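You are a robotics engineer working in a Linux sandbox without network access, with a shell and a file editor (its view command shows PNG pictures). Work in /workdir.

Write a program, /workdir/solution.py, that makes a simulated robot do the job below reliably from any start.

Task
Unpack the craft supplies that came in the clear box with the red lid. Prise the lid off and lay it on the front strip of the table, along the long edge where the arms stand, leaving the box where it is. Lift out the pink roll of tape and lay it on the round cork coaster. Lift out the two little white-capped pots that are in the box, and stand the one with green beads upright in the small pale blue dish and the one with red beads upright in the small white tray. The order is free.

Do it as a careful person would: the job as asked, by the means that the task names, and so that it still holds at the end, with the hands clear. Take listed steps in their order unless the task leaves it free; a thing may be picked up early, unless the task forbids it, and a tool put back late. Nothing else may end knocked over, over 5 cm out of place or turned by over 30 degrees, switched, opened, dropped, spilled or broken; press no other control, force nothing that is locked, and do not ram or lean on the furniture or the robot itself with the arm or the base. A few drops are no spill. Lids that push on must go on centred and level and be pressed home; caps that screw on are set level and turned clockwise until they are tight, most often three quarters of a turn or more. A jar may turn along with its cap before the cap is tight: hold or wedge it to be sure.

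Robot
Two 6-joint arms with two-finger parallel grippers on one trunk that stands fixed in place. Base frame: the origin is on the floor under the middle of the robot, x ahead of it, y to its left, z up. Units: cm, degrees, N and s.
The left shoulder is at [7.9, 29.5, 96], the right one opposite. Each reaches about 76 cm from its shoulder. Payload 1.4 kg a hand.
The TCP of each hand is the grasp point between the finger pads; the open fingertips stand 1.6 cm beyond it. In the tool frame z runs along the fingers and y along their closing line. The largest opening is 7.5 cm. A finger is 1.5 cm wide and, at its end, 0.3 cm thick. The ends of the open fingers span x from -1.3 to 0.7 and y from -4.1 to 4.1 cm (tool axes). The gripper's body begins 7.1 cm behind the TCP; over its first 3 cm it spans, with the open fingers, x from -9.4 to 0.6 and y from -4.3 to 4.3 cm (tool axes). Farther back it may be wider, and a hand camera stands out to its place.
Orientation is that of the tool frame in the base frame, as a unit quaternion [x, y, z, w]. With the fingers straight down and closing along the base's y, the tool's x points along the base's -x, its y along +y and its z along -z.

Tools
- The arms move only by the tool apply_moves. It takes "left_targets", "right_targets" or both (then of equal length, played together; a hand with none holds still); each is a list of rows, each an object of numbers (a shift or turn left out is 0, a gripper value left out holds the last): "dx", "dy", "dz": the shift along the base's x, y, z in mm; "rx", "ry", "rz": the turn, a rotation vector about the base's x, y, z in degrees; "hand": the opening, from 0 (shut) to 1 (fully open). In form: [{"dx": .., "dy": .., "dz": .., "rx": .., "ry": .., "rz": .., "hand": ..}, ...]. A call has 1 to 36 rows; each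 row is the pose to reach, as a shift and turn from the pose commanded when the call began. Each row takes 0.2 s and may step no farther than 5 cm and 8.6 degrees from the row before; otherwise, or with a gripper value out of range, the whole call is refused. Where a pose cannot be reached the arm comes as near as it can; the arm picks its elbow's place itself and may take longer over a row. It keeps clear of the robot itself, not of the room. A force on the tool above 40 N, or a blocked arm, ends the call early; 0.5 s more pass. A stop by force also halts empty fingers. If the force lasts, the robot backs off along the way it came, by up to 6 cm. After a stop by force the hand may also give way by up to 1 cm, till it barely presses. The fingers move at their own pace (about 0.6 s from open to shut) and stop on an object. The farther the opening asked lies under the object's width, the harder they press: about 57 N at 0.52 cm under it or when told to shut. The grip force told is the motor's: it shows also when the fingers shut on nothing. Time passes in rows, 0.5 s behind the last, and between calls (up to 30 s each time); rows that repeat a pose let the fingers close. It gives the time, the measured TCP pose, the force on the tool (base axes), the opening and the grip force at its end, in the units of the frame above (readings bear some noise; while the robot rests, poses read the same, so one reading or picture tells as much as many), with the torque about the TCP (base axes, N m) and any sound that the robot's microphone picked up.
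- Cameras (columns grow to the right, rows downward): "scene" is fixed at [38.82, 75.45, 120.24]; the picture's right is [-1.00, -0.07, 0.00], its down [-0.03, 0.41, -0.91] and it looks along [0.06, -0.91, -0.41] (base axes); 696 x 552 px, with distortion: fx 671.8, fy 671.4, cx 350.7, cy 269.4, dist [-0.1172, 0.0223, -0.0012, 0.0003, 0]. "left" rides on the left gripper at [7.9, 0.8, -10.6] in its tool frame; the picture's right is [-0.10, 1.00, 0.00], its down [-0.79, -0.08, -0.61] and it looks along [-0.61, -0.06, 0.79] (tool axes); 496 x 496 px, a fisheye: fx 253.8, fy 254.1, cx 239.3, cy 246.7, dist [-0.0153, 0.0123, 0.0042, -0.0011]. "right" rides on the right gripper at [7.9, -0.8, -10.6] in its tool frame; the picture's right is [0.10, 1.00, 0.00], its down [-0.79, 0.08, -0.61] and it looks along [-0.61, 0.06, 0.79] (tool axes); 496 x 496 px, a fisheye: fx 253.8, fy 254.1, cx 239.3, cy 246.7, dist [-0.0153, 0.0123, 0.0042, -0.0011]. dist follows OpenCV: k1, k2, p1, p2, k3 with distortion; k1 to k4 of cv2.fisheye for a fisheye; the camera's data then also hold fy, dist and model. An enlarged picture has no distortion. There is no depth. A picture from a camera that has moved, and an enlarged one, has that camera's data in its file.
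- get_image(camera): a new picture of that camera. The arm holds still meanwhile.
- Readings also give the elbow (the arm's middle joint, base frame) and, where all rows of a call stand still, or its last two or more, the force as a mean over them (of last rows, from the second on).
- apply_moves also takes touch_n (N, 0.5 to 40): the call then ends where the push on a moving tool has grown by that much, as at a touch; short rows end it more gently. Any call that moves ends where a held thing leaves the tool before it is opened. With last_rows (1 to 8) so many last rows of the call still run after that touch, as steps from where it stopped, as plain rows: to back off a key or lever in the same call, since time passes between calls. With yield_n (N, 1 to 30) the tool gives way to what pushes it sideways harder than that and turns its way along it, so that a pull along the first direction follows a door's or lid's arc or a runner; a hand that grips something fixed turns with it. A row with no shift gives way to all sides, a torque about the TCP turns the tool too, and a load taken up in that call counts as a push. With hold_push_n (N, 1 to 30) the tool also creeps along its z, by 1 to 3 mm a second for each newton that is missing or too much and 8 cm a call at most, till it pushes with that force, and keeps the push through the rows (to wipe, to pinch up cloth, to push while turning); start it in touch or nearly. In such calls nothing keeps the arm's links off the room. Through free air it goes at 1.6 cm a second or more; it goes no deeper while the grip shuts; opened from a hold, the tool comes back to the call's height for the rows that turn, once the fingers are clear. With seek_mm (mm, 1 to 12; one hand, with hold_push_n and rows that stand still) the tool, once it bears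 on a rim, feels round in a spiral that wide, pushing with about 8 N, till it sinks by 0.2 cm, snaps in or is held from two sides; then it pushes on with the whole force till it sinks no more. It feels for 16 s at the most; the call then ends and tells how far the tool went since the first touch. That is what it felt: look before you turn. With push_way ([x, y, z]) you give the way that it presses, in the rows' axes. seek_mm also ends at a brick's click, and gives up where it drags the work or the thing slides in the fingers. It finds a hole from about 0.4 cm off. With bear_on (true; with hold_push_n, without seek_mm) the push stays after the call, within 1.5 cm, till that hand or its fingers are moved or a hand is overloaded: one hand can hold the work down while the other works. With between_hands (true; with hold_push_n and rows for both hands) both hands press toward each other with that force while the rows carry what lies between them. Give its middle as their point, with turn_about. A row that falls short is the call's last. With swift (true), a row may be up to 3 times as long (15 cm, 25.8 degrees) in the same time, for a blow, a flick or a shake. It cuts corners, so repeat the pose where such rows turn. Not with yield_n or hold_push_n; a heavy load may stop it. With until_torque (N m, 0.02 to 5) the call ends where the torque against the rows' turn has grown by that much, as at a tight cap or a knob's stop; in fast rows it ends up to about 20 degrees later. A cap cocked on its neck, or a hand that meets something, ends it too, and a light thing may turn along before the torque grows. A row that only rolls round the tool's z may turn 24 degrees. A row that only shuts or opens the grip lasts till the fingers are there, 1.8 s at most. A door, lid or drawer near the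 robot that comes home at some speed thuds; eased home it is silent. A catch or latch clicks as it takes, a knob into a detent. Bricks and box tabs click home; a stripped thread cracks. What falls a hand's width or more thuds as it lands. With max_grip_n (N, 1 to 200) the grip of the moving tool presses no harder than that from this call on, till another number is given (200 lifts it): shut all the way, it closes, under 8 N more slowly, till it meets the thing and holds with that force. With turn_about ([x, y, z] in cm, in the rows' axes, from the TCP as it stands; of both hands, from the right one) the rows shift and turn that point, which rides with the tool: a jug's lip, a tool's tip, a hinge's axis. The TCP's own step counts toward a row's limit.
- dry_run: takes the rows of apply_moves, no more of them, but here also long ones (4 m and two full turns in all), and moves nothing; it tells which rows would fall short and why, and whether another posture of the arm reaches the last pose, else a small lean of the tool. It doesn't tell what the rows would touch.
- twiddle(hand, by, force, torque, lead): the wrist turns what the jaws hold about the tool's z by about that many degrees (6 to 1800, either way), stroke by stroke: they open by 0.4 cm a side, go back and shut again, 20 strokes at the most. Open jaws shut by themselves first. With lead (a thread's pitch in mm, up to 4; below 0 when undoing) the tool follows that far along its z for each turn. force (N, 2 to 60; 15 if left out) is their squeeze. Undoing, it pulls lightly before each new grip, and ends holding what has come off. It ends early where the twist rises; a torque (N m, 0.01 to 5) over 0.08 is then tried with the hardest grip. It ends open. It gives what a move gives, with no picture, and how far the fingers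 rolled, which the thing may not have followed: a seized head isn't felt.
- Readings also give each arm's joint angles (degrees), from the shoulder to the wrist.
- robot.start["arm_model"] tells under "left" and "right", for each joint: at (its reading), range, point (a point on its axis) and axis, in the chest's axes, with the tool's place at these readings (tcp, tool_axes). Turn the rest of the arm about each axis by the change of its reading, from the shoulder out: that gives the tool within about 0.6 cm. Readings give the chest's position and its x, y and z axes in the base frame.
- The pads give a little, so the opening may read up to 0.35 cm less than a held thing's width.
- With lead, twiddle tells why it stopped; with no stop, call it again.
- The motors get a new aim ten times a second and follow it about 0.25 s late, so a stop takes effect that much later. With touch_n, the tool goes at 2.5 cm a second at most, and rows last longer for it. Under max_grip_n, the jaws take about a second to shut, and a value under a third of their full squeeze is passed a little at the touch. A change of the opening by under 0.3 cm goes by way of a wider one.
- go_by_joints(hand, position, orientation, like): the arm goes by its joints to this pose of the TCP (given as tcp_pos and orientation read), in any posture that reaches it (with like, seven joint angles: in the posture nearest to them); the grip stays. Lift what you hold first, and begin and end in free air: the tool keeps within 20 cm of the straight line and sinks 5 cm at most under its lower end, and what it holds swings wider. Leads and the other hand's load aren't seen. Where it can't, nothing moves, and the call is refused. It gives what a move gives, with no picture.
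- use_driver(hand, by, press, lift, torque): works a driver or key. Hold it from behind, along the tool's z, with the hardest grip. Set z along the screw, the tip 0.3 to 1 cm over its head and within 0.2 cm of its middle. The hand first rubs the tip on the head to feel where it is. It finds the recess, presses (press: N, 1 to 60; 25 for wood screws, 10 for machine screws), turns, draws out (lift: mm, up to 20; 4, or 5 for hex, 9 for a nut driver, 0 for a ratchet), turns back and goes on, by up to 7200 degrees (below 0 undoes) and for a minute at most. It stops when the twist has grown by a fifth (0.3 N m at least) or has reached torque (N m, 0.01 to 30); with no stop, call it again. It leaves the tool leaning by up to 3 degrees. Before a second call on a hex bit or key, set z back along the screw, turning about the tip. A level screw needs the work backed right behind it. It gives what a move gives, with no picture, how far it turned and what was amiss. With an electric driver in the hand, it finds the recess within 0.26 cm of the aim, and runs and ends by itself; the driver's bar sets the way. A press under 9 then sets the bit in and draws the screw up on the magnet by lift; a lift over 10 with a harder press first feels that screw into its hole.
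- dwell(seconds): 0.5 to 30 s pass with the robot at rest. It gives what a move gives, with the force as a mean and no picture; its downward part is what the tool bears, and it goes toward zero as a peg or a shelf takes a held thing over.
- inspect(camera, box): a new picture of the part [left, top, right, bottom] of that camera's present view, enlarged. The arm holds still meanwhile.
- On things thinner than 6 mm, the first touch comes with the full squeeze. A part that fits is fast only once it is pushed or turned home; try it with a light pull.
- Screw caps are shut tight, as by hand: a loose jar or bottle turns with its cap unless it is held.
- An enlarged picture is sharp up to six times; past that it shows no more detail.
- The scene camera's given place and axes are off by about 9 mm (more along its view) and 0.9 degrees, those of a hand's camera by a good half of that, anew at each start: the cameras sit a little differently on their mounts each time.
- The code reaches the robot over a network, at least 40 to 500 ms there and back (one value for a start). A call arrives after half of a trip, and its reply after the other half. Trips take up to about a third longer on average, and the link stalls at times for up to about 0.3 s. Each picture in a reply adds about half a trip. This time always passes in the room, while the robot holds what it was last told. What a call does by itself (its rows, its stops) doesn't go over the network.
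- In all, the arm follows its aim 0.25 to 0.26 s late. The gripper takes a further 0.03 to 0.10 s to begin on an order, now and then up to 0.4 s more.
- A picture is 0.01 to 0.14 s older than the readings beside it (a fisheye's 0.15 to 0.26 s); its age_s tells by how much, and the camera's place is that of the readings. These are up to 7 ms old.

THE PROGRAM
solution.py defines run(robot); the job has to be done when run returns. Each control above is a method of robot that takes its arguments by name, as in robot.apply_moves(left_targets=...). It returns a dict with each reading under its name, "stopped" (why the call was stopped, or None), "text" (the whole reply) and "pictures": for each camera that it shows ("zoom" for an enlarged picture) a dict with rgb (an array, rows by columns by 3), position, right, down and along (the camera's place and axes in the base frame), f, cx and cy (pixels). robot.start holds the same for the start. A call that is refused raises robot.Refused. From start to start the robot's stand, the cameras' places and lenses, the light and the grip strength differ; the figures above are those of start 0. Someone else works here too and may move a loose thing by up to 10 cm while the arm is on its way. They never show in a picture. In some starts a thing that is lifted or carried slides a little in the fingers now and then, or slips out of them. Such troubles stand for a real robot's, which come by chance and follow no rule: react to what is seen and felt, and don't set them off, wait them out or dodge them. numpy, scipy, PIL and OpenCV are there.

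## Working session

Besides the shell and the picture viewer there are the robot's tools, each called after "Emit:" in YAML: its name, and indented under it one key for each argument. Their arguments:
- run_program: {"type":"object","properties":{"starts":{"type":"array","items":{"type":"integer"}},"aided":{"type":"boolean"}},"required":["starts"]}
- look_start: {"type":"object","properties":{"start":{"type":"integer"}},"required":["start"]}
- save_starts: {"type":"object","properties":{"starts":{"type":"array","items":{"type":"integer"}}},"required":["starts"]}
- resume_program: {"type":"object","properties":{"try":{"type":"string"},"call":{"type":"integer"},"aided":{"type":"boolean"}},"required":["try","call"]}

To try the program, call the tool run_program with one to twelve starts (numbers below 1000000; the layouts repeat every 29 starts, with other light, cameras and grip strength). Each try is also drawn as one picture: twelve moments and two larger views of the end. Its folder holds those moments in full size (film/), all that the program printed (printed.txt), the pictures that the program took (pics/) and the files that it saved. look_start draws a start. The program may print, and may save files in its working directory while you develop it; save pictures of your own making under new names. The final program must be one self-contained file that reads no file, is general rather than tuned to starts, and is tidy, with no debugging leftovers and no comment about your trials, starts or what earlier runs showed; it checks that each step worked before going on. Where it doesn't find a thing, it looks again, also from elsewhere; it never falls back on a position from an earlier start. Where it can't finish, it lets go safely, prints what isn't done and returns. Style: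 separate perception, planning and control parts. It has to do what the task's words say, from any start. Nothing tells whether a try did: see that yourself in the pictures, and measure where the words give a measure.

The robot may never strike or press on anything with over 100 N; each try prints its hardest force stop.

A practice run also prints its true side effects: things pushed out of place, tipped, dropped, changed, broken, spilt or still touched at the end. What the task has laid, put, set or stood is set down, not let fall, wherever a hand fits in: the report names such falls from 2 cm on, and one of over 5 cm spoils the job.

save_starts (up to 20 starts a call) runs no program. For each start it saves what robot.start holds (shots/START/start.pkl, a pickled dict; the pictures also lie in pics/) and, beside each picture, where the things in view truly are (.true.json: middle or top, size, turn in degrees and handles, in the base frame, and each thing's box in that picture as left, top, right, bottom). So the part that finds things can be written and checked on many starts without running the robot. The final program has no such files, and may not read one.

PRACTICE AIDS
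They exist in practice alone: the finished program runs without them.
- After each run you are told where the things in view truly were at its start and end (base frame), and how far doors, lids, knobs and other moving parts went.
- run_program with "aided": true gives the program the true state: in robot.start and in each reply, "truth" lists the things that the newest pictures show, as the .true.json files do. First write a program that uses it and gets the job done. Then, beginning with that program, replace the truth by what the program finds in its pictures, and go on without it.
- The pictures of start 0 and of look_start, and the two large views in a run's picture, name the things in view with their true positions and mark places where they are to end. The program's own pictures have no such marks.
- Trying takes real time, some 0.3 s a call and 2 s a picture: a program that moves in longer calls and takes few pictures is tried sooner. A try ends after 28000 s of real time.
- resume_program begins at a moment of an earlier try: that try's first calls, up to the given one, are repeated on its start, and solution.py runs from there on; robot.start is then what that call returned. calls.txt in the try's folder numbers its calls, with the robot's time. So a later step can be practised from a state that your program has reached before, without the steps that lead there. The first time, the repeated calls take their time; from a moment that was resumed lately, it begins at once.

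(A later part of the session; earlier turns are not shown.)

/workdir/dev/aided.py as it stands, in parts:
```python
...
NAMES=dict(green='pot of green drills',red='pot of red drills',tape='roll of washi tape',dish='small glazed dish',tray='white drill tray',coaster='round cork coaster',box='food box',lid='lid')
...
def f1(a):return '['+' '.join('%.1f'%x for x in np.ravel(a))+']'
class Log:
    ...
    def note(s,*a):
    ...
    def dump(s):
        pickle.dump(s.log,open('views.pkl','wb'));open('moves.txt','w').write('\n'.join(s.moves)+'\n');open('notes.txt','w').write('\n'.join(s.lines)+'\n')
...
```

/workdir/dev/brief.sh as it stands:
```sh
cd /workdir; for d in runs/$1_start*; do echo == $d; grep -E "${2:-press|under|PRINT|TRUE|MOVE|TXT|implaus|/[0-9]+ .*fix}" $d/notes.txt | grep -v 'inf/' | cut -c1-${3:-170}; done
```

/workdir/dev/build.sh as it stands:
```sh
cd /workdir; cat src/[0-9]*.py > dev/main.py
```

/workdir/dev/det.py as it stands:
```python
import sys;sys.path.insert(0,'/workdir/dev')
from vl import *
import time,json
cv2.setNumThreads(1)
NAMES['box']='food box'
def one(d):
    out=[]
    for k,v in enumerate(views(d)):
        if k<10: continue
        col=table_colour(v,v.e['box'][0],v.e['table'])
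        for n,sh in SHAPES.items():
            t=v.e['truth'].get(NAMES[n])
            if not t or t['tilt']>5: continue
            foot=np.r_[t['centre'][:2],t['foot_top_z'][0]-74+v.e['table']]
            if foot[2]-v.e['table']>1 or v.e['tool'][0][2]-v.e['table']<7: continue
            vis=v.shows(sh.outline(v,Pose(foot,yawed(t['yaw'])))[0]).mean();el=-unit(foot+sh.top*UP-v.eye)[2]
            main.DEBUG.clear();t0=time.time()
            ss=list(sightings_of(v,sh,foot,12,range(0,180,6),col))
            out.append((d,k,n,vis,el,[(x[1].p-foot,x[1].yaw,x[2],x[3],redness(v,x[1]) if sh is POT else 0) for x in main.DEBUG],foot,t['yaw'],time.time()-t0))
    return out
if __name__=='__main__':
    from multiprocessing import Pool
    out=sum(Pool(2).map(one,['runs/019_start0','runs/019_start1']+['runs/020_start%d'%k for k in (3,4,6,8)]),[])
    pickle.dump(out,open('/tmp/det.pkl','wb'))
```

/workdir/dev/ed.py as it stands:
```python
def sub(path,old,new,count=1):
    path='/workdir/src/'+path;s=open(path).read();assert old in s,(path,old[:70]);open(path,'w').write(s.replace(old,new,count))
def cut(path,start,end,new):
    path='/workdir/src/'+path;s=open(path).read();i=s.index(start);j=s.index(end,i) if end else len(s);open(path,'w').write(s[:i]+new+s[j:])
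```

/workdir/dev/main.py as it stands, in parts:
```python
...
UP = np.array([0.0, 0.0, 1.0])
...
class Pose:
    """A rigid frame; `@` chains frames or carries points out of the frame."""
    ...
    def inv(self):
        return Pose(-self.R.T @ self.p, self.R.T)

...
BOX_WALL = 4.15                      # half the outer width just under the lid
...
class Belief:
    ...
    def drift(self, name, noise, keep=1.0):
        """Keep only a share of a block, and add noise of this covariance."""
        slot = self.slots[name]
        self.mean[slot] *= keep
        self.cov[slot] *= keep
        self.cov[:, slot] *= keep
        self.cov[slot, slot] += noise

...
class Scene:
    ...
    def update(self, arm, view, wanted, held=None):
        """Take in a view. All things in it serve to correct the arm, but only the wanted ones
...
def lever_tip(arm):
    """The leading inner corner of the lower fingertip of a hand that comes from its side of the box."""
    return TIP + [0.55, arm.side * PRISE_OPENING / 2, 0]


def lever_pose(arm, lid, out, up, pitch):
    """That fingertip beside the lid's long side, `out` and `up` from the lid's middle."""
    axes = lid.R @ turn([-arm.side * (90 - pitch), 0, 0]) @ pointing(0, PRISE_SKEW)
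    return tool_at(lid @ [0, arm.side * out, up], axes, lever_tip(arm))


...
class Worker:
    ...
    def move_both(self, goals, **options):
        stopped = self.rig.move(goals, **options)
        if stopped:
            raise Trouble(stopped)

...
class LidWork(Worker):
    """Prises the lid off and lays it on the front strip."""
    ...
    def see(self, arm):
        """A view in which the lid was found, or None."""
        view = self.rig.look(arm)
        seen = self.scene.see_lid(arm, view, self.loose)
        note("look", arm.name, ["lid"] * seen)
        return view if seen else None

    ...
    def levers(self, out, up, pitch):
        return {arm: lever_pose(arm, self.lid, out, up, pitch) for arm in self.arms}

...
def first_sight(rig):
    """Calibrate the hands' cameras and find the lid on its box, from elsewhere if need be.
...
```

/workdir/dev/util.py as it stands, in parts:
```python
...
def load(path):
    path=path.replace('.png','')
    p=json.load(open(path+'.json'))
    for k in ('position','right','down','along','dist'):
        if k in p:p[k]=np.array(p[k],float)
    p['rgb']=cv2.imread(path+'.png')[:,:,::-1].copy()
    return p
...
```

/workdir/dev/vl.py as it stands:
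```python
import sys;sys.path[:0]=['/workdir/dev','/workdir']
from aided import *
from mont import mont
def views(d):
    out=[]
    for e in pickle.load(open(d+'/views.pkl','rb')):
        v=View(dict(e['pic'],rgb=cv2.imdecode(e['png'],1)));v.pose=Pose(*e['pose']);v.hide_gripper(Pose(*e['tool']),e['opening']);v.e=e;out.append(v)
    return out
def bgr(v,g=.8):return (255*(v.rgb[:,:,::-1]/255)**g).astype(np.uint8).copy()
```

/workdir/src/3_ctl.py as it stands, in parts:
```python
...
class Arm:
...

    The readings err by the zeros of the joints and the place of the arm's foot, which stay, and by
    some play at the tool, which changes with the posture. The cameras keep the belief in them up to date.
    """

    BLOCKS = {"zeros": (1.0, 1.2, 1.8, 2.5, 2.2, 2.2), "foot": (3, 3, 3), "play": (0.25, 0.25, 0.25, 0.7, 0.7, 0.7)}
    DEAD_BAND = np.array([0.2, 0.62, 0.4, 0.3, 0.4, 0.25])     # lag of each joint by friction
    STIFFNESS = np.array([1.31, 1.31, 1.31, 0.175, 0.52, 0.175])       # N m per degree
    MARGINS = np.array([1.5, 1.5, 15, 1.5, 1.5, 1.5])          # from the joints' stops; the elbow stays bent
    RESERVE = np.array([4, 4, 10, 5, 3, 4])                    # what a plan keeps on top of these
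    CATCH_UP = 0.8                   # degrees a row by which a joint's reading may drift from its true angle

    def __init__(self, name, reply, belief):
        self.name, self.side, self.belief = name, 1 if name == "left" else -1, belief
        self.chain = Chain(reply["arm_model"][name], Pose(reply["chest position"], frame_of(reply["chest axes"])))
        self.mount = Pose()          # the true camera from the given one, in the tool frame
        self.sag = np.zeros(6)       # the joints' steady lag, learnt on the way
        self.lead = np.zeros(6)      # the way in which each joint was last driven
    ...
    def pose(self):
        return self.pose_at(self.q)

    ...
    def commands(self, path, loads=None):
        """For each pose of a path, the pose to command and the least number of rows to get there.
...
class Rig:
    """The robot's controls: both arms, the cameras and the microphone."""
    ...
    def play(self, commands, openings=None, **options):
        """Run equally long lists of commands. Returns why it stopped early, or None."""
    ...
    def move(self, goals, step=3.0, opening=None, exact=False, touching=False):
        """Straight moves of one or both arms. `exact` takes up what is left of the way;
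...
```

```bash
cd /workdir && sh dev/brief.sh 032 | head -150
```

```text
== runs/032_start101
 19s v5 under [-0.15  4.54 -1.56 -0.09 -4.57 -1.52]
 21s v5 press 14 None [-0.03  4.15 -1.49 -0.27 -4.01 -1.38] []
 22s v5    TRUE box [46.3, 1.6, 77.0] -2 0
 22s v5    TRUE green [46.5, 1.6, 76.6] -92 0
 22s v5    TRUE red [51.1, 1.5, 76.6] -92 0
 22s v5 press 21.00 None [ 0.05  4.04 -1.38 -0.21 -4.04 -1.35] []
 24s v5    TRUE tape [41.9, 1.7, 75.1] -92 0
 24s v5 press 28.00 None [ 0.17  4.02 -1.32 -0.04 -3.93 -1.32] []
 26s v5 press 35.00 None [ 0.28  3.99 -1.25  0.16 -3.87 -1.32] []
 28s v5 press 42.00 None [ 0.27  3.88 -1.96  0.38 -3.8  -1.83] []
 30s v5 press 49.00 None [ 0.22  3.8  -1.69  0.35 -3.89 -1.73] []
 32s v5 TXT stopped in row 4 (left hand): the arm was blocked (hand on the other arm); the commanded pose is now the measured one []
 32s v5 press 56.00 stopped in row 4 (left hand): the arm was blocked (hand on the other arm); the commanded pose is now the measured one [ 0.33  4.25 -1.73  0.48 -4.52 -
 36s v5 PRINT A step failed: the lid has not come loose
 56s v11 under [-0.01  4.58 -1.3  -0.04 -4.44 -1.37]
 58s v11    TRUE box [47.1, 1.4, 77.0] 11 0
 58s v11    TRUE tape [42.6, 0.5, 75.1] -79 0
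 58s v11    TRUE green [47.2, 1.4, 76.6] -79 0
 58s v11    TRUE red [51.8, 2.3, 76.6] -79 0
 58s v11 press 14 None [-0.42  3.92 -1.2   1.09 -3.78 -1.25] []
 60s v11 press 21.00 None [-0.48  3.59 -1.09  1.21 -4.05 -1.14] []
 62s v11    TRUE box [47.1, 0.8, 77.0] 11 0
 62s v11    TRUE tape [42.6, 0.0, 75.1] -79 0
 62s v11    TRUE green [47.3, 0.9, 76.6] -79 0
 62s v11    TRUE red [51.8, 1.7, 76.6] -79 0
 62s v11 press 28.00 None [-0.43  3.3  -1.01  1.11 -4.23 -1.08] []
 63s v11 press 35.00 None [-0.43  3.08 -0.93  0.9  -4.41 -1.01] ['pop']
 65s v11    TRUE box [46.7, 0.5, 77.0] 6 0
 65s v11    TRUE green [46.9, 0.5, 76.6] -84 0
 65s v11    TRUE red [51.5, 1.0, 76.6] -84 0
 65s v11 press 42.00 None [-0.45  2.85 -0.96  0.5  -4.55 -1.01] ['pop']
 67s v11    TRUE box [45.8, 1.3, 77.0] -1 0
 67s v11    TRUE tape [41.3, 1.4, 75.1] -91 0
 67s v11    TRUE green [46.0, 1.3, 76.6] -91 0
 67s v11    TRUE red [50.6, 1.2, 76.6] -91 0
 67s v11 press 42 None [-0.76  4.4  -1.2  -0.56 -4.84 -0.91] ['pop']
114s v14    TRUE lid [36.7, 20.3, 75.6] -90 2
116s v14    TRUE lid [36.2, 20.4, 75.3] -90 3
172s v20    TRUE green [56.9, 4.1, 77.0] -117 5
172s v20    TRUE dish [59.6, 2.6, 75.9] -94 30
173s v20    TRUE dish [60.2, 2.2, 74.8] -90 0
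193s v23 MOVE l goal [60.5 3.6 80.9] off [ 1.05 -0.56  3.01] [-2. -4. -0.] cmd-read [-0.5 0.8 -2.1] q [27. 78. 17. 49. 91. -1.] sag [-0.1 -0.8 1.3 -1.4 1.2 0.1] the arm f
195s v23    TRUE green [59.0, 2.9, 76.7] -118 5
195s v23 TXT stopped in row 5 (left hand): the arm was blocked; the commanded pose is now the measured one []
195s v23 MOVE l goal [61.5 3.0 85.6] off [ 0.83 -0.45  5.1 ] [-3. -6. -0.] cmd-read [0.0 0.0 0.0] q [27. 73. 14. 50. 91. -1.] sag [0.0 0.0 0.0 0.0 0.0 0.0] stopped in row
195s v23 PRINT A step failed: stopped in row 5 (left hand): the arm was blocked; the commanded pose is now the measured one
201s v23    TRUE box [39.8, 0.6, 77.0] 7 0
201s v23    TRUE tape [35.3, 0.2, 75.1] -83 0
201s v23    TRUE green [51.5, 4.4, 77.0] -115 30
201s v23    TRUE dish [53.9, 3.4, 74.8] -86 0
201s v23    TRUE red [44.6, 1.3, 76.6] -82 0
201s v23 TXT stopped in row 25 (left hand): the arm was blocked; the commanded pose is now the measured one []
201s v23 MOVE l goal [46.0 2.5 92.1] off [ 6.85  2.05 -7.94] [ 2. -2. -5.] cmd-read [0.0 0.0 0.0] q [30. 74. 17. 72. 96.  6.] sag [0.0 0.0 0.0 0.0 0.0 0.0] stopped in row
201s v23 PRINT A step failed: not seen: green, red, tape
202s v23    TRUE green [56.1, 1.6, 84.7] -114 45
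205s v23    TRUE green [54.1, 2.8, 81.9] -114 38
205s v23 TXT stopped in row 10 (left hand): the force on the tool passed its limit at 40 N (the readings are from after the stop); the commanded pose is now the measured 
205s v23 MOVE l goal [46.0 2.5 92.1] off [  4.48   3.38 -10.73] [ 5.  5. -5.] cmd-read [0.0 0.0 0.0] q [30. 76. 20. 76. 96.  5.] sag [0.0 0.0 0.0 0.0 0.0 0.0] stopped in 
205s v23 PRINT A step failed: not seen: green, red, tape
208s v23    TRUE green [58.0, 0.5, 95.5] -113 57
208s v23 TXT stopped in row 9 (left hand): the arm was blocked; the commanded pose is now the measured one []
213s v23    TRUE green [48.7, 0.1, 93.5] -109 47
213s v23 MOVE l goal [46.0 2.5 92.1] off [ 0.77 -0.41  2.07] [-1. -3. -0.] cmd-read [-0.9 0.4 -1.6] q [36. 51. 40. 71. 98. 16.] sag [-0.1 0.5 1.5 0.0 -0.5 0.1] 
215s v24 look l tr3 co5 ta627/1 re906/5 fix [0.3 -0.1 -0.1 -0.2 -0.9 0.1] err [0.7 1.1] +-0.1 z-0.4
218s v24    TRUE green [61.2, 4.4, 92.7] -104 64
223s v25    TRUE green [53.6, -9.8, 91.9] -111 69
229s v26    TRUE green [56.8, 18.2, 91.9] -97 47
236s v27    TRUE green [43.6, -16.3, 90.8] -117 63
244s v28    TRUE green [42.8, 18.5, 92.0] -99 43
249s v29    TRUE green [29.1, 31.0, 95.6] -92 24
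297s v33    TRUE tape [57.5, -9.8, 75.3] -149 1
321s v36    TRUE green [47.8, 1.8, 89.8] -108 43
325s v37    TRUE green [61.0, 5.0, 90.7] -103 63
332s v38    TRUE green [28.9, 31.3, 95.9] -91 24
339s v39 look r co0 ta0 tr129/16 re3 fix [0.0 0.2 0.0 -0.9 -0.1 0.3] err [0.6 0.1] +-1.7 z-0.3
351s v39    TRUE green [57.2, 19.6, 90.4] -96 43
353s v40 look l tr37/0 fix [0.0 -0.0 0.0 -0.0 0.1 -0.0] err [1.0 0.5] +-0.0 z-0.3
360s v40    TRUE green [28.4, 31.4, 95.1] -91 24
370s v41    TRUE green [42.8, 19.6, 90.3] -99 43
377s v42    TRUE green [43.4, 18.7, 76.3] -103 56
377s v42 TXT None ['heard: thud']
402s v46 look r co0 ta1 tr116/5 gr2 fix [0.1 0.1 -0.1 -0.3 -0.1 -0.2] err [0.8 -4.3] +-12.4 z-0.4
413s v47 look l tr50/1 gr6 fix [0.1 -0.0 0.1 -0.1 -0.4 0.5] err [1.3 -8.0] +-8.7 z-0.4
431s v49 PRINT A step failed: not seen: red
451s v50 MOVE l goal [58.0 4.7 91.8] off [ 0.44  0.56 -1.71] [ 1. -0. -0.] cmd-read [-0.9 0.3 -3.0] q [ 28.  53.  52.  40. 102.  10.] sag [-0.2 2.5 1.3 0.1 -0.2 -0.0] 
522s v58 MOVE l goal [28.0 33.0 95.9] off [-0.03 -0.75  1.71] [-2. -0.  1.] cmd-read [-1.2 0.7 -2.3] q [ -3.   1. 105.  78.  90.  -2.] sag [-0.5 2.4 2.7 -1.0 0.5 -0.6] 
527s v59 look r co0 ta1 tr108/10 re2 fix [0.1 0.2 -0.0 -0.6 -0.1 -0.1] err [0.6 0.1] +-1.7 z-0.4
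539s v60 look l tr44/1 gr6 fix [0.1 -0.0 0.1 -0.1 -0.3 0.3] err [1.2 -8.0] +-8.7 z-0.4
566s v63 MOVE l goal [28.0 33.0 95.9] off [-0.11 -0.75  1.7 ] [-1. -0.  1.] cmd-read [-1.1 0.6 -2.5] q [ -2.   1. 105.  78.  90.  -3.] sag [-0.4 2.3 3.1 -1.4 0.5 -0.5] 
572s v64 look r co0 ta0 tr124/12 re2 fix [-0.0 0.1 -0.0 -0.3 -0.1 -0.1] err [0.4 0.1] +-1.7 z-0.4
584s v65 implausible red 42.17 [44.6   4.47 76.35]
584s v65 look l tr51/1 gr6 fix [0.1 -0.0 0.1 -0.0 -0.3 0.3] err [1.1 -7.9] +-8.7 z-0.4
610s v68 MOVE l goal [28.0 33.0 95.9] off [ 0.16 -0.46  1.76] [-1. -1.  1.] cmd-read [-1.2 0.5 -2.4] q [ -3.   1. 104.  78.  91.  -3.] sag [-0.3 2.2 2.8 -1.1 0.3 -0.4] 
616s v69 look r co1 ta1 tr80/2 re1 fix [0.1 -0.0 -0.0 0.1 0.0 0.0] err [0.4 0.1] +-1.5 z-0.4
628s v70 look l tr38/1 re7 fix [0.1 -0.1 0.1 -0.1 -0.3 0.5] err [0.6 0.7] +-0.0 z-0.4
646s v72 PRINT A step failed: not seen: green
666s v73 MOVE l goal [58.0 4.7 91.8] off [ 0.4   0.74 -1.82] [ 1. -0.  0.] cmd-read [-0.9 0.2 -2.9] q [ 28.  53.  52.  40. 102.  10.] sag [-0.2 2.6 1.1 0.2 -0.1 -0.1] 
752s v83    TRUE red [62.2, 13.6, 76.5] -104 1
797s v90 look r co0 ta1 tr49/4 fix [0.0 -0.1 -0.1 0.2 -0.2 -0.0] err [0.3 0.1] +-0.9 z-0.4
808s v91 look l tr20/1 re29/3 fix [-0.1 -0.5 0.1 -0.8 0.1 -0.6] err [0.1 -0.1] +-0.0 z-0.4
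826s v93 PRINT A step failed: not seen: green
833s v94 look l co3 ta2 tr21/0 re3 fix [0.3 0.0 -0.3 0.2 -0.2 1.0] err [0.4 0.5] +-0.1 z-0.4
844s v95 MOVE l goal [28.0 33.0 95.9] off [ 0.08 -0.44  1.82] [-1. -0.  1.] cmd-read [-1.1 0.6 -2.4] q [ -3.   1. 105.  78.  91.  -4.] sag [-0.4 2.5 2.5 -0.9 0.4 -0.6] 
881s v99 PRINT A step failed: not seen: green
935s v105 PRINT A step failed: not seen: green
954s v107 MOVE l goal [28.0 33.0 95.9] off [ 0.18 -0.63  1.8 ] [-1. -0.  1.] cmd-read [-1.1 0.5 -2.4] q [ -3.   1. 104.  78.  90.  -3.] sag [-0.3 2.6 2.4 -0.9 0.4 -0.5] 
990s v111 PRINT A step failed: not seen: green
1015s v114 look r co0 ta0 tr36/2 fix [0.0 -0.0 -0.1 0.2 -0.1 -0.0] err [0.3 0.2] +-0.8 z-0.4
1026s v115 look l tr19/2 re19/2 fix [0.2 -0.1 0.2 -0.4 -0.4 0.1] err [0.5 0.6] +-0.1 z-0.4
1045s v117 PRINT A step failed: not seen: green
1048s v117 PRINT Not done: pot of green beads at the dish
== runs/032_start105
 24s v5 under [-0.05  4.5  -1.37 -0.04 -4.48 -1.37]
 26s v5 press 14 None [-0.26  3.96 -1.31 -0.23 -3.85 -1.3 ] []
 28s v5 press 21.00 None [-0.18  3.94 -1.3  -0.13 -3.8  -1.27] []
 30s v5 press 28.00 None [ 0.08  3.9  -1.29  0.21 -3.74 -1.18] []
 32s v5    TRUE tape [41.9, 6.7, 75.1] -89 0
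 32s v5 press 35.00 None [ 0.23  3.84 -1.26  0.38 -3.73 -1.17] []
 34s v5    TRUE red [51.2, 7.3, 76.6] -86 0
 34s v5 press 42.00 None [ 0.04  3.89 -2.19  0.74 -3.46 -1.56] []
 36s v5 press 49.00 None [-0.07  3.72 -1.71  0.78 -3.62 -1.64] []
 38s v5 TXT None ['right hand out of reach, approached as far as the arm can: row 1 (row 1: the arm would meet the other arm; short by 0.9 cm and 0.0 degrees)']
 38s v5 press 56.00 None [-0.07  3.74 -1.68  0.78 -3.62 -1.64] []
 38s v5 TXT None ['right hand out of reach, approached as far as the arm can: row 1 (row 1: the arm would meet the other arm; short by 4.3 cm and 5.0 degrees)']
 38s v5 press 56 None [-0.08  3.81 -1.69  0.77 -3.6  -1.64] []
 42s v5    TRUE box [45.2, 6.5, 78.0] -1 6
 42s v5 MOVE l goal [46.1 12.9 81.3] off [-0.75 -2.39  0.01] [-7.  1. -2.] cmd-read [1.2 2.5 0.5] q [13. 41. 99. 18. 52. 21.] sag [-0.7 -0.8 -0.6 2.0 3.9 -1.1] 
 42s v5 MOVE r goal [46.1 1.8 81.3] off [-0.71  2.37  0.75] [ 3. -0.  2.] cmd-read [1.0 -2.4 -0.3] q [31. 45. 86. 16. 65. 38.] sag [-1.3 0.0 0.6 0.9 1.0 -0.7] 
 44s v5    TRUE box [44.5, 7.5, 88.3] -5 16
 44s v5    TRUE tape [40.0, 7.7, 85.6] -97 16
 44s v5    TRUE green [42.8, 9.6, 87.2] -115 16
 44s v5    TRUE red [47.1, 9.2, 88.0] -106 16
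 44s v5    TRUE lid [44.0, 8.2, 91.1] -5 16
 44s v5 MOVE l goal [46.1 16.9 90.4] off [-1.02 -4.05  1.23] [-8. -1. -4.] cmd-read [1.3 5.4 -0.6] q [ 6. 31. 96. 31. 38. 16.] sag [-0.7 -0.8 -0.6 2.0 3.9 -1.1] the arm f
 44s v5 MOVE r goal [46.1 -2.2 90.4] off [-2.29  5.87  3.38] [11. -2.  6.] cmd-read [2.6 -7.4 -3.8] q [27. 31. 93. 11. 46. 41.] sag [-1.3 0.0 0.6 0.9 1.0 -0.7] the arm fe
 44s v5 PRINT A step failed: the arm fell short of its aim
 46s v5    TRUE box [45.2, 7.3, 88.6] 2 34
 46s v5    TRUE tape [41.7, 6.7, 84.7] -98 34
 46s v5    TRUE green [43.8, 9.1, 86.7] -114 38
 46s v5    TRUE red [46.4, 9.1, 88.0] -138 34
 46s v5    TRUE lid [43.9, 8.3, 91.0] 2 34
 46s v5 MOVE l goal [46.1 17.7 90.4] off [-0.41 -4.28  1.05] [-7. -4. -3.] cmd-read [0.7 5.4 -1.7] q [  2.  34. 105.   9.  22.  25.] sag [-0.7 -0.8 -0.6 2.0 3.9 -1.1] the
 46s v5 MOVE r goal [46.1 -3.0 90.4] off [-2.14  6.2   3.89] [12. -4.  5.] cmd-read [2.6 -7.5 -5.3] q [ 24.  32. 109. -27.  34.  58.] sag [-1.3 0.0 0.6 0.9 1.0 -0.7] the 
 46s v5 PRINT A step failed: the arm fell short of its aim
 49s v5    TRUE box [44.6, 7.1, 86.4] 9 44
 49s v5    TRUE tape [42.0, 6.3, 82.0] -98 44
 49s v5    TRUE green [43.6, 8.7, 84.4] -103 48
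 49s v5    TRUE red [46.0, 9.0, 86.2] -123 44
 49s v5    TRUE lid [42.6, 8.2, 88.9] 10 44
```

```bash
cd /workdir && grep -h "press" runs/02[0-9]_start*/notes.txt 2>/dev/null | awk '{print}' | grep -c . ; for d in runs/02[2-9]_start*; do [ -f $d/notes.txt ] && echo $d $(grep -E "press" $d/notes.txt | awk '{p=($0~/pop/)?"*":""; printf "%s%s ",int($4),p}') $(grep -c "not come loose" $d/notes.txt); done; sed -n '/v1[6-9] /,/195s/p' runs/032_start101/notes.txt | cut -c1-170 | head -40; grep -E "^(1[5-9][0-9])s" runs/032_start101/moves.txt | cut -c1-190
```

```text
134
runs/023_start5 10 17 25 33 41* 41* 0
runs/023_start9 10 17 25 33 41* 41* 0
runs/024_start10 10 17 25 33 41 49* 49* 0
runs/024_start11 10 17 25* 33* 41* 41* 0
runs/024_start12 10 17 25 33 41* 41* 0
runs/024_start13 10 17 25 33 41 49* 49* 0
runs/024_start15 10 17 25 33* 41* 41* 0
runs/024_start18 10 17 25* 33* 41* 41* 0
runs/026_start101 10 17 25 33 41* 41* 0
runs/026_start102 10 17 25 33 41* 41* 0
runs/026_start104 10 17 25 33 41* 41* 0
runs/027_start101 0
runs/028_start101 0
runs/028_start102 0
runs/028_start104 0
runs/029_start101 10 17 25 33* 41* 41* 0
runs/029_start102 10 17 25 33 41* 41* 0
runs/029_start104 10 17 25 33* 41* 41* 0
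129s v16 look l coinf/1 diinf/4 tainf/3 trinf/0 grinf/3 reinf/2 fix [0.1 -0.0 -0.5 0.9 -0.2 -0.1] err [0.5 1.2] +-0.1 z-0.4
129s v16 plan red left -0.88 35.00
138s v17 look l ta3 re2 fix [0.0 0.1 -0.2 0.7 0.2 -0.1] err [-1.8 1.3] +-2.3 z-0.5
143s v18 look l ta1 fix [0.0 0.0 -0.0 0.1 -0.1 -0.0] err [0.5 1.1] +-0.0 z-0.5
147s v18 down [0.05 0.06 0.09] room 0.84
149s v18 grip 3.03
155s v19 beads red 0.05
155s v19 plan dish left -25.99 35.00
166s v20 look l di5 tr4 re6 fix [0.4 -0.2 0.1 -0.1 -0.0 -0.1] err [0.3 1.4] +-0.1 z-0.4
172s v20    TRUE green [56.9, 4.1, 77.0] -117 5
172s v20    TRUE dish [59.6, 2.6, 75.9] -94 30
173s v20    TRUE dish [60.2, 2.2, 74.8] -90 0
176s v21 look l  fix [0.0 0.0 0.0 0.0 0.0 0.0] err   z-0.4
181s v22 look l co11 tr7 di3 re8 fix [-0.3 0.3 -0.4 0.5 0.3 0.0] err [0.6 1.2] +-0.1 z-0.4
181s v22 plan dish left -25.90 35.00
188s v23 look l tr13 di10 re3 fix [-0.6 0.2 -0.2 0.1 -0.1 -0.0] err [0.8 1.1] +-0.1 z-0.4
193s v23 MOVE l goal [60.5 3.6 80.9] off [ 1.05 -0.56  3.01] [-2. -4. -0.] cmd-read [-0.5 0.8 -2.1] q [27. 78. 17. 49. 91. -1.] sag [-0.1 -0.8 1.3 -1.4 1.2 0.1] the arm f
195s v23    TRUE green [59.0, 2.9, 76.7] -118 5
154s MOVE l goal [45.7 2.6 85.0] off [-0.04 -0.01 -0.11] [ 0.  0. -0.] cmd-read [0.4 0.0 1.0] q [ 39.  38.  87.  31. 111.  32.] sag [-0.1 0.1 -0.6 0.6 1.1 0.4] 
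164s MOVE l goal [60.2 3.6 85.1] off [ 0.14 -0.24  1.75] [-2. -2. -0.] cmd-read [-0.1 0.8 -2.0] q [27. 73. 18. 55. 90. -0.] sag [-0.1 1.3 -1.0 0.8 1.4 0.2] 
175s MOVE l goal [60.0 3.9 80.9] off [-0.26  0.18 -1.48] [1. 2. 0.] cmd-read [0.6 0.3 1.4] q [27. 71. 38. 42. 91. -1.] sag [-0.1 -1.0 1.4 -1.2 1.2 0.1] 
179s MOVE l goal [59.5 3.8 91.8] off [ 0.16  0.09 -0.06] [-0. -0. -0.] cmd-read [0.1 0.1 0.9] q [ 29.  61.  33.  51. 101.  11.] sag [0.0 -1.0 1.0 -0.7 1.3 0.2] 
186s MOVE l goal [60.3 3.7 85.2] off [-0.09 -0.11  0.2 ] [-0. -1.  0.] cmd-read [0.5 0.4 0.0] q [27. 75. 18. 55. 92. -0.] sag [-0.1 -0.7 0.6 -0.6 1.1 0.1] 
193s MOVE l goal [60.5 3.6 80.9] off [ 1.05 -0.56  3.01] [-2. -4. -0.] cmd-read [-0.5 0.8 -2.1] q [27. 78. 17. 49. 91. -1.] sag [-0.1 -0.8 1.3 -1.4 1.2 0.1] the arm fell short of its aim
195s MOVE l goal [61.5 3.0 85.6] off [ 0.83 -0.45  5.1 ] [-3. -6. -0.] cmd-read [0.0 0.0 0.0] q [27. 73. 14. 50. 91. -1.] sag [0.0 0.0 0.0 0.0 0.0 0.0] stopped in row 5 (left hand): the arm 
```

```bash
cd /workdir && grep -nE " 15[3-6]\.[0-9] s" runs/032_start101/calls.txt; cat > solution.py <<'E'
import sys;sys.path.insert(0,'/workdir/dev')
from aided import *
def run(robot):
    out=[]
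    def log(tag,r):
        t=[t for t in r['truth'] if t['name']==NAMES['green']][0]
        out.append((tag,r['time'],r['left_tcp_pos'],r['left_joint angles'],r['left_orientation'],t))
    def mv(dx,dy,dz,n,k):
        log('mv %g %g %g'%(dx,dy,dz),robot.apply_moves(left_targets=[dict(dx=10*dx*(i+1)/n,dy=10*dy*(i+1)/n,dz=10*dz*(i+1)/n) for i in range(n)]))
        for i in range(k): log('',robot.dwell(seconds=0.5))
    mv(8,2,3,6,3)
    for i in range(7): mv(1,0,0,2,3)
    for i in range(3): mv(0,0,-1.5,2,3)
    mv(0,0,4.5,3,5)
    mv(-7,0,0,3,7)
    pickle.dump(out,open('out.pkl','wb'))
E
```

```text
91:91 153.7 s apply_moves
92:92 155.3 s dwell
93:93 155.4 s get_image
```

Emit:
resume_program:
  try: "runs/032_start101"
  call: 92
  aided: true

```text
start 101: the program ran to its end; ended at 219 s after 58 calls; force stops 0; side effects: drill pot green/cap is still touched; picture: runs/033_start101/film.png
truly, at the start (base frame, cm): food box middle [46.0, 2.0, 77.0], turned 0.0 degrees; roll of washi tape middle [41.5, 2.0, 75.1], turned -90.0 degrees; round cork coaster middle [58.0, -10.0, 74.2], turned -90.0 degrees; pot of green drills middle [46.2, 2.0, 76.6], turned -90.0 degrees; small glazed dish middle [60.2, 2.2, 74.8], turned -90.0 degrees; pot of red drills middle [50.8, 2.0, 76.6], turned -90.0 degrees; white drill tray middle [62.0, 13.5, 74.5], turned -96.0 degrees; lid middle [46.0, 2.0, 79.9], turned 0.0 degrees; pink drill pen middle [57.0, 12.5, 74.6], turned -87.0 degrees; multi-placer of the pink drill pen middle [57.3, 6.5, 74.4], turned -87.0 degrees; lid of the clear wax pot middle [59.8, 24.0, 75.4], turned -90.0 degrees; piece of pink wax middle [59.8, 24.0, 74.8], turned -40.0 degrees; clear wax pot middle [59.8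, 24.0, 74.7], turned -90.0 degrees; blue drill pen middle [58.5, -30.0, 74.6], turned -102.0 degrees; lid of the clear wax pot middle [61.5, 28.5, 75.4], turned -90.0 degrees; piece of pink wax middle [61.5, 28.5, 74.8], turned -65.0 degrees
truly, at the end (base frame, cm): food box middle [45.5, 1.2, 77.0], turned -2.0 degrees; roll of washi tape middle [41.0, 1.5, 75.1], turned -92.0 degrees; round cork coaster middle [58.0, -10.0, 74.2], turned -90.0 degrees; pot of green drills middle [52.5, 3.6, 88.2], turned -93.0 degrees; small glazed dish middle [60.2, 2.2, 74.8], turned -90.0 degrees; pot of red drills middle [50.4, 1.1, 76.6], turned -91.0 degrees; white drill tray middle [62.0, 13.5, 74.5], turned -96.0 degrees; lid of the pot of green drills middle [52.5, 3.6, 90.2], turned -93.0 degrees; lid of the pot of red drills middle [50.4, 1.1, 78.7], turned -91.0 degrees; multi-placer of the pink drill pen middle [57.3, 6.5, 74.4], turned -87.0 degrees; pink drill pen middle [57.0, 12.5, 74.6], turned -87.0 degrees; lid of the clear wax pot middle [59.8, 24.0, 75.4], turned -90.0 degrees; piece of pink wax middle [59.8, 24.0, 74.8], turned -40.0 degrees; clear wax pot middle [59.8, 24.0, 74.7], turned -90.0 degrees; lid middle [36.2, 20.4, 75.3], turned -90.0 degrees; black pointed tweezers middle [75.7, 7.0, 74.0], turned -90.0 degrees
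truly, parts that move: upper arm of the tweezers turns from 0 (shut) to 3 (open) degrees: -0 at the start, -0 to -0 on the way, -0 at the end
```

```bash
cd /workdir && cat > /tmp/a.py <<'E'
import sys;sys.path.insert(0,'/workdir/dev')
from det import *
out=pickle.load(open('runs/033_start101/out.pkl','rb'))
for tag,t,p,q,o,tr in out:
    print('%-12s %.1f'%(tag,t),f1(p),f1(np.array(q)[[1,3,4]]),'true-read',f1(np.subtract(tr['centre'],p)),tr['tilt'])
E
python /tmp/a.py
```

```text
mv 8 2 3     157.1 [54.1 4.0 89.2] [47.6 60.4 43.3] true-read [-0.2 -0.9 -1.1] 2
             158.2 [54.1 4.0 89.2] [47.6 60.4 43.2] true-read [-0.2 -0.9 -1.0] 2
             159.3 [54.1 4.0 89.2] [47.6 60.4 43.2] true-read [-0.2 -0.9 -1.0] 2
             160.4 [54.1 4.0 89.2] [47.6 60.4 43.2] true-read [-0.2 -0.9 -1.0] 2
mv 1 0 0     161.5 [55.0 3.9 89.2] [50.0 56.1 45.0] true-read [-0.2 -0.9 -1.0] 2
             162.6 [55.0 3.9 89.3] [50.0 55.9 45.1] true-read [-0.2 -0.9 -1.1] 2
             163.7 [55.0 3.9 89.3] [50.0 55.9 45.1] true-read [-0.2 -0.9 -1.1] 2
             164.8 [55.0 3.9 89.3] [50.0 55.9 45.1] true-read [-0.2 -0.9 -1.1] 2
mv 1 0 0     165.8 [56.1 4.0 89.2] [52.8 50.9 47.2] true-read [-0.3 -0.8 -1.0] 2
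             166.9 [56.1 4.0 89.2] [52.9 50.9 47.2] true-read [-0.3 -0.8 -1.0] 2
             168.0 [56.1 4.0 89.2] [52.9 50.9 47.2] true-read [-0.3 -0.8 -1.0] 2
             169.1 [56.1 4.0 89.2] [52.9 50.8 47.2] true-read [-0.3 -0.8 -1.0] 2
mv 1 0 0     170.1 [57.1 4.0 89.2] [56.2 44.7 49.8] true-read [-0.4 -0.8 -1.1] 2
             171.2 [57.1 4.0 89.2] [56.3 44.6 49.8] true-read [-0.4 -0.8 -1.1] 2
             172.3 [57.1 4.0 89.2] [56.3 44.6 49.8] true-read [-0.4 -0.8 -1.1] 2
             173.4 [57.1 4.0 89.2] [56.3 44.6 49.8] true-read [-0.4 -0.8 -1.1] 2
mv 1 0 0     174.4 [58.2 3.9 89.4] [61.0 35.2 54.3] true-read [-0.2 -0.8 -0.6] 3
             175.6 [58.2 3.9 89.4] [61.0 35.2 54.3] true-read [-0.5 -0.6 -1.2] 2
             176.7 [58.2 3.9 89.4] [61.0 35.2 54.3] true-read [-0.5 -0.6 -1.2] 2
             177.8 [58.2 3.9 89.4] [61.0 35.3 54.3] true-read [-0.5 -0.6 -1.2] 2
mv 1 0 0     179.0 [58.7 4.2 87.7] [70.0 20.7 62.3] true-read [0.9 -1.6 1.9] 4
             180.1 [58.9 4.0 87.7] [69.9 21.1 61.3] true-read [0.6 -1.3 2.3] 6
             181.2 [58.9 4.0 87.7] [69.9 21.1 61.2] true-read [-1.7 -0.0 -1.6] 0
             182.3 [58.8 4.1 87.5] [69.9 21.5 61.2] true-read [-1.7 0.0 -1.6] 0
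mv 1 0 0     183.3 [59.9 3.7 90.1] [69.3 17.9 61.3] true-read [-1.6 -0.0 -2.6] 2
             184.4 [59.6 3.9 89.4] [70.0 17.5 62.1] true-read [-0.6 -0.6 -1.1] 3
             185.5 [59.6 3.9 89.4] [70.1 17.5 62.1] true-read [-0.6 -0.6 -1.1] 3
             186.6 [59.6 3.9 89.4] [70.1 17.5 62.2] true-read [-0.6 -0.6 -1.1] 3
mv 1 0 0     187.4 [59.8 3.8 89.9] [70.0 16.9 62.0] true-read [-0.9 -0.5 -2.5] 1
             188.5 [59.5 4.0 89.2] [70.6 16.8 62.7] true-read [-0.4 -0.8 -2.3] 0
             189.6 [59.6 3.9 89.5] [70.6 16.3 62.7] true-read [0.5 -1.2 -0.8] 3
             190.7 [59.6 3.9 89.5] [70.6 16.3 62.7] true-read [0.5 -1.2 -0.8] 3
mv 0 0 -1.5  191.7 [59.0 4.3 85.3] [69.9 26.2 57.4] true-read [0.0 -1.0 -0.2] 0
             192.8 [59.6 3.9 87.1] [68.0 26.9 55.7] true-read [-0.9 -0.4 -1.2] 2
             194.0 [59.5 4.0 86.9] [68.0 27.2 55.7] true-read [-1.0 -0.3 -1.4] 1
             195.1 [59.5 4.0 86.9] [68.0 27.3 55.7] true-read [-1.0 -0.3 -1.4] 1
mv 0 0 -1.5  196.1 [59.8 3.9 86.7] [65.3 33.5 50.6] true-read [-1.5 -0.1 -2.3] 1
             197.2 [59.7 3.9 86.2] [65.9 33.2 51.0] true-read [-0.8 -0.5 -1.1] 2
             198.3 [59.7 3.9 86.2] [65.9 33.2 51.0] true-read [-0.8 -0.5 -1.1] 2
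             199.4 [59.7 3.9 86.2] [65.9 33.2 51.0] true-read [-0.8 -0.5 -1.1] 2
mv 0 0 -1.5  200.4 [59.5 4.0 85.0] [65.0 37.6 47.7] true-read [-0.5 -0.6 -1.1] 2
             201.5 [59.5 4.0 85.0] [65.0 37.6 47.7] true-read [-0.5 -0.6 -1.1] 2
             202.6 [59.5 4.0 85.0] [65.0 37.5 47.7] true-read [-0.5 -0.6 -1.1] 2
             203.7 [59.5 4.0 85.0] [65.0 37.5 47.7] true-read [-0.5 -0.6 -1.1] 2
mv 0 0 4.5   204.9 [59.8 3.9 90.2] [70.3 15.5 62.8] true-read [0.8 -1.4 0.4] 6
             206.0 [60.0 3.8 90.4] [70.2 15.4 62.6] true-read [0.2 -1.0 -0.8] 4
             207.1 [59.9 3.8 90.4] [70.2 15.4 62.6] true-read [0.3 -1.0 -0.8] 4
             208.2 [59.9 3.8 90.4] [70.2 15.4 62.6] true-read [0.3 -1.0 -0.8] 4
             209.3 [59.9 3.8 90.4] [70.3 15.4 62.6] true-read [0.3 -1.0 -0.8] 4
             210.4 [59.9 3.8 90.3] [70.3 15.4 62.6] true-read [0.3 -1.0 -0.7] 4
mv -7 0 0    211.7 [52.9 4.2 88.8] [43.5 68.6 38.4] true-read [-3.5 1.5 -4.2] 1
             212.8 [52.4 4.5 88.9] [42.7 69.6 38.9] true-read [-2.8 1.0 -4.5] 4
             213.9 [52.5 4.4 89.0] [42.7 69.4 38.9] true-read [-0.1 -0.7 -1.0] 2
             215.0 [52.6 4.4 89.1] [42.7 69.1 38.9] true-read [-0.1 -0.8 -1.0] 2
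             216.1 [52.6 4.3 89.1] [42.8 69.1 38.9] true-read [-0.1 -0.7 -0.9] 3
             217.2 [52.6 4.3 89.1] [42.8 69.1 38.9] true-read [-0.1 -0.7 -0.9] 3
             218.3 [52.6 4.3 89.2] [42.8 69.0 38.9] true-read [-0.1 -0.7 -1.0] 3
             219.4 [52.6 4.3 89.2] [42.8 69.0 38.9] true-read [-0.1 -0.7 -1.0] 3
```

```bash
cd /workdir && cat > /tmp/e.py <<'E'
import sys;sys.path.insert(0,'/workdir/dev')
from ed import *
sub('3_ctl.py','np.array([1.5, 1.5, 15, 1.5, 1.5, 1.5])','np.array([1.5, 1.5, 28, 1.5, 1.5, 1.5])')
sub('3_ctl.py','np.array([4, 4, 10, 5, 3, 4]) ','np.array([4, 4, 7, 5, 3, 4])  ')
E
python /tmp/e.py; sh dev/build.sh; cat > dev/bench.py <<'E'
import aided,main
from aided import *
def bench(trials):
  def job(robot):
    rig=Rig(robot);scene=first_sight(rig);main.note('hook',rig,scene);L=main.note.__self__
    W=LidWork(rig,scene);arms=rig.arms;out=open('bench.txt','w')
    force=[0]
    take=rig.take
    def take3(r):
        if 'left_ft_force' in r: force[0]=max(force[0],*(np.linalg.norm(r[a.name+'_ft_force']) for a in arms))
        return take(r)
    rig.take=take3
    def box():t=L.truth['food box'];return np.r_[t['centre'],t['yaw']]
    def home():
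        for k in range(3):
            W.move_both(W.levers(7,3,35));[W.see(a) for a in arms]
            W.move_both(W.levers(4.2,2.5,35));W.move_both(W.levers(4.2,0.9,35),step=.5,touching=True)
            ramp=np.r_[np.linspace(0,1,5),1,1,.5,0]
            rig.play({a:a.commands([lever_pose(a,W.lid,4.2,0.8,35)]*len(ramp),[(-UP*s*(16+5*k),lever_tip(a)) for s in ramp]) for a in arms})
            W.move_both(W.levers(4.2,2.5,35),touching=True)
            if not W.loose:return True
    first=True
    for T in trials:
        o=dict(skew=0,p0=10,push=22,weight=3,x0=0,dp=7.8,rows=6,level=-.95,top=49,out=4.3);o.update(T)
        main.PRISE_SKEW=o['skew']
        for a,b,c in ((10,8,28),(8,3.2,21),(6.5,1.2,o['p0']+2))[0 if first else 1:]:
            W.move_both(W.levers(a,b,c),opening=main.PRISE_OPENING);[W.see(a) for a in arms]
        first=False
        lid=W.lid@Pose([o['x0'],0,0]);drift=dict.fromkeys(arms,0.);b0=box();force[0]=0
        lv=lambda a,b,c:{arm:lever_pose(arm,lid,a,b,c) for arm in arms}
        tips=lambda:np.array([lid.inv()@(a.pose@lever_tip(a)) for a in arms])
        def press(shares,pitches):
            c={}
            for a in arms:
                path=[lever_pose(a,lid@Pose([-s*drift[a],0,0]),BOX_WALL,o['level'],p) for s,p in zip(shares,pitches)]
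                c[a]=a.commands(path,[(lid.R@[0,-a.side*o['push']*s,-o['weight']*s*s],lever_tip(a)) for s in shares])
            return rig.play(c)
        pitch=o['p0'];ramp=np.linspace(0,1,7)[1:];r2=np.linspace(0,1,o['rows']+1)[1:]
        W.move_both(lv(5.6,-1.5,pitch),exact=True);W.move_both(lv(o['out']+.2,-1.5,pitch),step=.4,touching=True);W.move_both(lv(o['out'],o['level'],pitch),step=.3,touching=True)
        tr=['u'+f1(tips()[:,2])+'b%.1f'%(box()[2]-77)];st=press(ramp,[pitch]*6);tr.append(f1(tips()[:,2]))
        while pitch<o['top']-1 and not st and not W.loose:
            for a,t in zip(arms,tips()):drift[a]+=.7*t[0]
            st=press([1]*len(r2),pitch+o['dp']*r2);pitch+=o['dp'];tr.append(f1(tips()[:,2]))
        b1=box()
        if not st:press(1-ramp,[pitch]*6)
        rig.move(lv(6.5,-1,pitch),step=.3)
        print(T,'POP' if W.loose else 'no ','%d'%pitch,'F%d'%force[0],'box',f1((b1-b0)[[0,1,3]]),f1((box()-b0)[[0,1,3]]),''.join(tr[:2]+tr[-2:]),(st or '')[:60],file=out,flush=True)
        if W.loose and not home():print('could not press home',file=out,flush=True);break
  return lambda robot:aided.run(robot,job)
E
cat > solution.py <<'E'
import sys;sys.path.insert(0,'/workdir/dev')
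from bench import bench
run=bench([dict(push=p) for p in (14,18,22,26)]+[dict(push=p,weight=0) for p in (14,18,22)]+[dict(push=p,dp=32,rows=8,top=41) for p in (14,18,22)]+[dict(push=p,x0=-3.5) for p in (14,18,22)]+[dict(push=p,p0=6) for p in (14,18,22)]+[dict(push=p,level=-.5) for p in (14,18,22)])
E
```

```text
(no output)
```

Emit:
run_program:
  starts: [101,106]
  aided: true

```text
start 101: the program ran to its end; ended at 622 s after 385 calls; force stops 0; side effects: kit box was pushed out of place; picture: runs/034_start101/film.png
truly, at the start (base frame, cm): food box middle [46.0, 2.0, 77.0], turned 0.0 degrees; roll of washi tape middle [41.5, 2.0, 75.1], turned -90.0 degrees; round cork coaster middle [58.0, -10.0, 74.2], turned -90.0 degrees; pot of green drills middle [46.2, 2.0, 76.6], turned -90.0 degrees; small glazed dish middle [60.2, 2.2, 74.8], turned -90.0 degrees; pot of red drills middle [50.8, 2.0, 76.6], turned -90.0 degrees; white drill tray middle [62.0, 13.5, 74.5], turned -96.0 degrees; lid middle [46.0, 2.0, 79.9], turned 0.0 degrees; pink drill pen middle [57.0, 12.5, 74.6], turned -87.0 degrees; multi-placer of the pink drill pen middle [57.3, 6.5, 74.4], turned -87.0 degrees; lid of the clear wax pot middle [59.8, 24.0, 75.4], turned -90.0 degrees; piece of pink wax middle [59.8, 24.0, 74.8], turned -40.0 degrees; clear wax pot middle [59.8, 24.0, 74.7], turned -90.0 degrees; blue drill pen middle [58.5, -30.0, 74.6], turned -102.0 degrees; lid of the clear wax pot middle [61.5, 28.5, 75.4], turned -90.0 degrees; piece of pink wax middle [61.5, 28.5, 74.8], turned -65.0 degrees
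truly, at the end (base frame, cm): food box middle [54.0, -3.2, 77.0], turned 4.0 degrees; roll of washi tape middle [49.4, -3.5, 75.1], turned -87.0 degrees; round cork coaster middle [58.0, -10.7, 74.2], turned -90.0 degrees; pot of green drills middle [54.2, -3.2, 76.6], turned -86.0 degrees; small glazed dish middle [63.1, 3.0, 74.8], turned -74.0 degrees; pot of red drills middle [58.8, -2.9, 76.6], turned -86.0 degrees; white drill tray middle [62.0, 13.5, 74.5], turned -96.0 degrees; lid middle [54.0, -3.2, 79.9], turned 4.0 degrees; multi-placer of the pink drill pen middle [57.3, 6.5, 74.4], turned -87.0 degrees; pink drill pen middle [57.0, 12.5, 74.6], turned -87.0 degrees; lid of the clear wax pot middle [59.8, 24.0, 75.4], turned -90.0 degrees; piece of pink wax middle [59.8, 24.0, 74.8], turned -40.0 degrees; clear wax pot middle [59.8, 24.0, 74.7], turned -90.0 degrees; black pointed tweezers middle [75.7, 7.0, 74.0], turned -90.0 degrees; upper arm of the tweezers middle [77.0, 7.0, 74.3], turned to -0.0 degrees (shut 0.0, open 3.0); lid of the clear wax pot middle [61.5, 28.5, 75.4], turned -90.0 degrees
truly, parts that move: upper arm of the tweezers turns from 0 (shut) to 3 (open) degrees: -0 at the start, -0 to -0 on the way, -0 at the end

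start 106: the program ran to its end; ended at 611 s after 404 calls; force stops 0; side effects: wax dish was pushed out of place; kit box was pushed out of place; picture: runs/034_start106/film.png
truly, at the start (base frame, cm): food box middle [36.0, -3.0, 77.0], turned 0.0 degrees; roll of washi tape middle [31.5, -3.0, 75.1], turned -90.0 degrees; round cork coaster middle [48.0, -15.0, 74.2], turned -90.0 degrees; pot of green drills middle [36.2, -3.0, 76.6], turned -90.0 degrees; small glazed dish middle [50.2, -2.8, 74.8], turned -90.0 degrees; pot of red drills middle [40.8, -3.0, 76.6], turned -90.0 degrees; white drill tray middle [52.0, 8.5, 74.5], turned -96.0 degrees; lid middle [36.0, -3.0, 79.9], turned 0.0 degrees; pink drill pen middle [47.0, 7.5, 74.6], turned -87.0 degrees; multi-placer of the pink drill pen middle [47.3, 1.5, 74.4], turned -87.0 degrees; lid of the clear wax pot middle [49.8, 19.0, 75.4], turned -90.0 degrees; piece of pink wax middle [49.8, 19.0, 74.8], turned -40.0 degrees; clear wax pot middle [49.8, 19.0, 74.7], turned -90.0 degrees; lid of the clear wax pot middle [51.5, 23.5, 75.4], turned -90.0 degrees; piece of pink wax middle [51.5, 23.5, 74.8], turned -65.0 degrees; clear wax pot middle [51.5, 23.5, 74.7], turned -90.0 degrees
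truly, at the end (base frame, cm): food box middle [44.4, -6.1, 77.0], turned 1.0 degrees; roll of washi tape middle [39.8, -6.1, 75.1], turned -88.0 degrees; round cork coaster middle [48.0, -15.0, 74.2], turned -90.0 degrees; pot of green drills middle [44.6, -6.0, 76.6], turned -89.0 degrees; small glazed dish middle [55.6, -3.0, 74.8], turned -73.0 degrees; pot of red drills middle [49.2, -5.9, 76.6], turned -89.0 degrees; white drill tray middle [52.0, 8.5, 74.5], turned -96.0 degrees; lid middle [44.4, -6.0, 79.9], turned 1.0 degrees; multi-placer of the pink drill pen middle [47.3, 1.5, 74.4], turned -87.0 degrees; pink drill pen middle [47.0, 7.5, 74.6], turned -87.0 degrees; lid of the clear wax pot middle [49.8, 19.0, 75.4], turned -90.0 degrees; piece of pink wax middle [49.8, 19.0, 74.8], turned -40.0 degrees; clear wax pot middle [49.8, 19.0, 74.7], turned -90.0 degrees; black pointed tweezers middle [65.7, 2.0, 74.0], turned -90.0 degrees; upper arm of the tweezers middle [67.0, 2.0, 74.3], turned to -0.0 degrees (shut 0.0, open 3.0); blue drill pen middle [48.5, -35.0, 74.6], turned -102.0 degrees
truly, parts that move: upper arm of the tweezers turns from 0 (shut) to 3 (open) degrees: -0 at the start, -0 to -0 on the way, -0 at the end
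```

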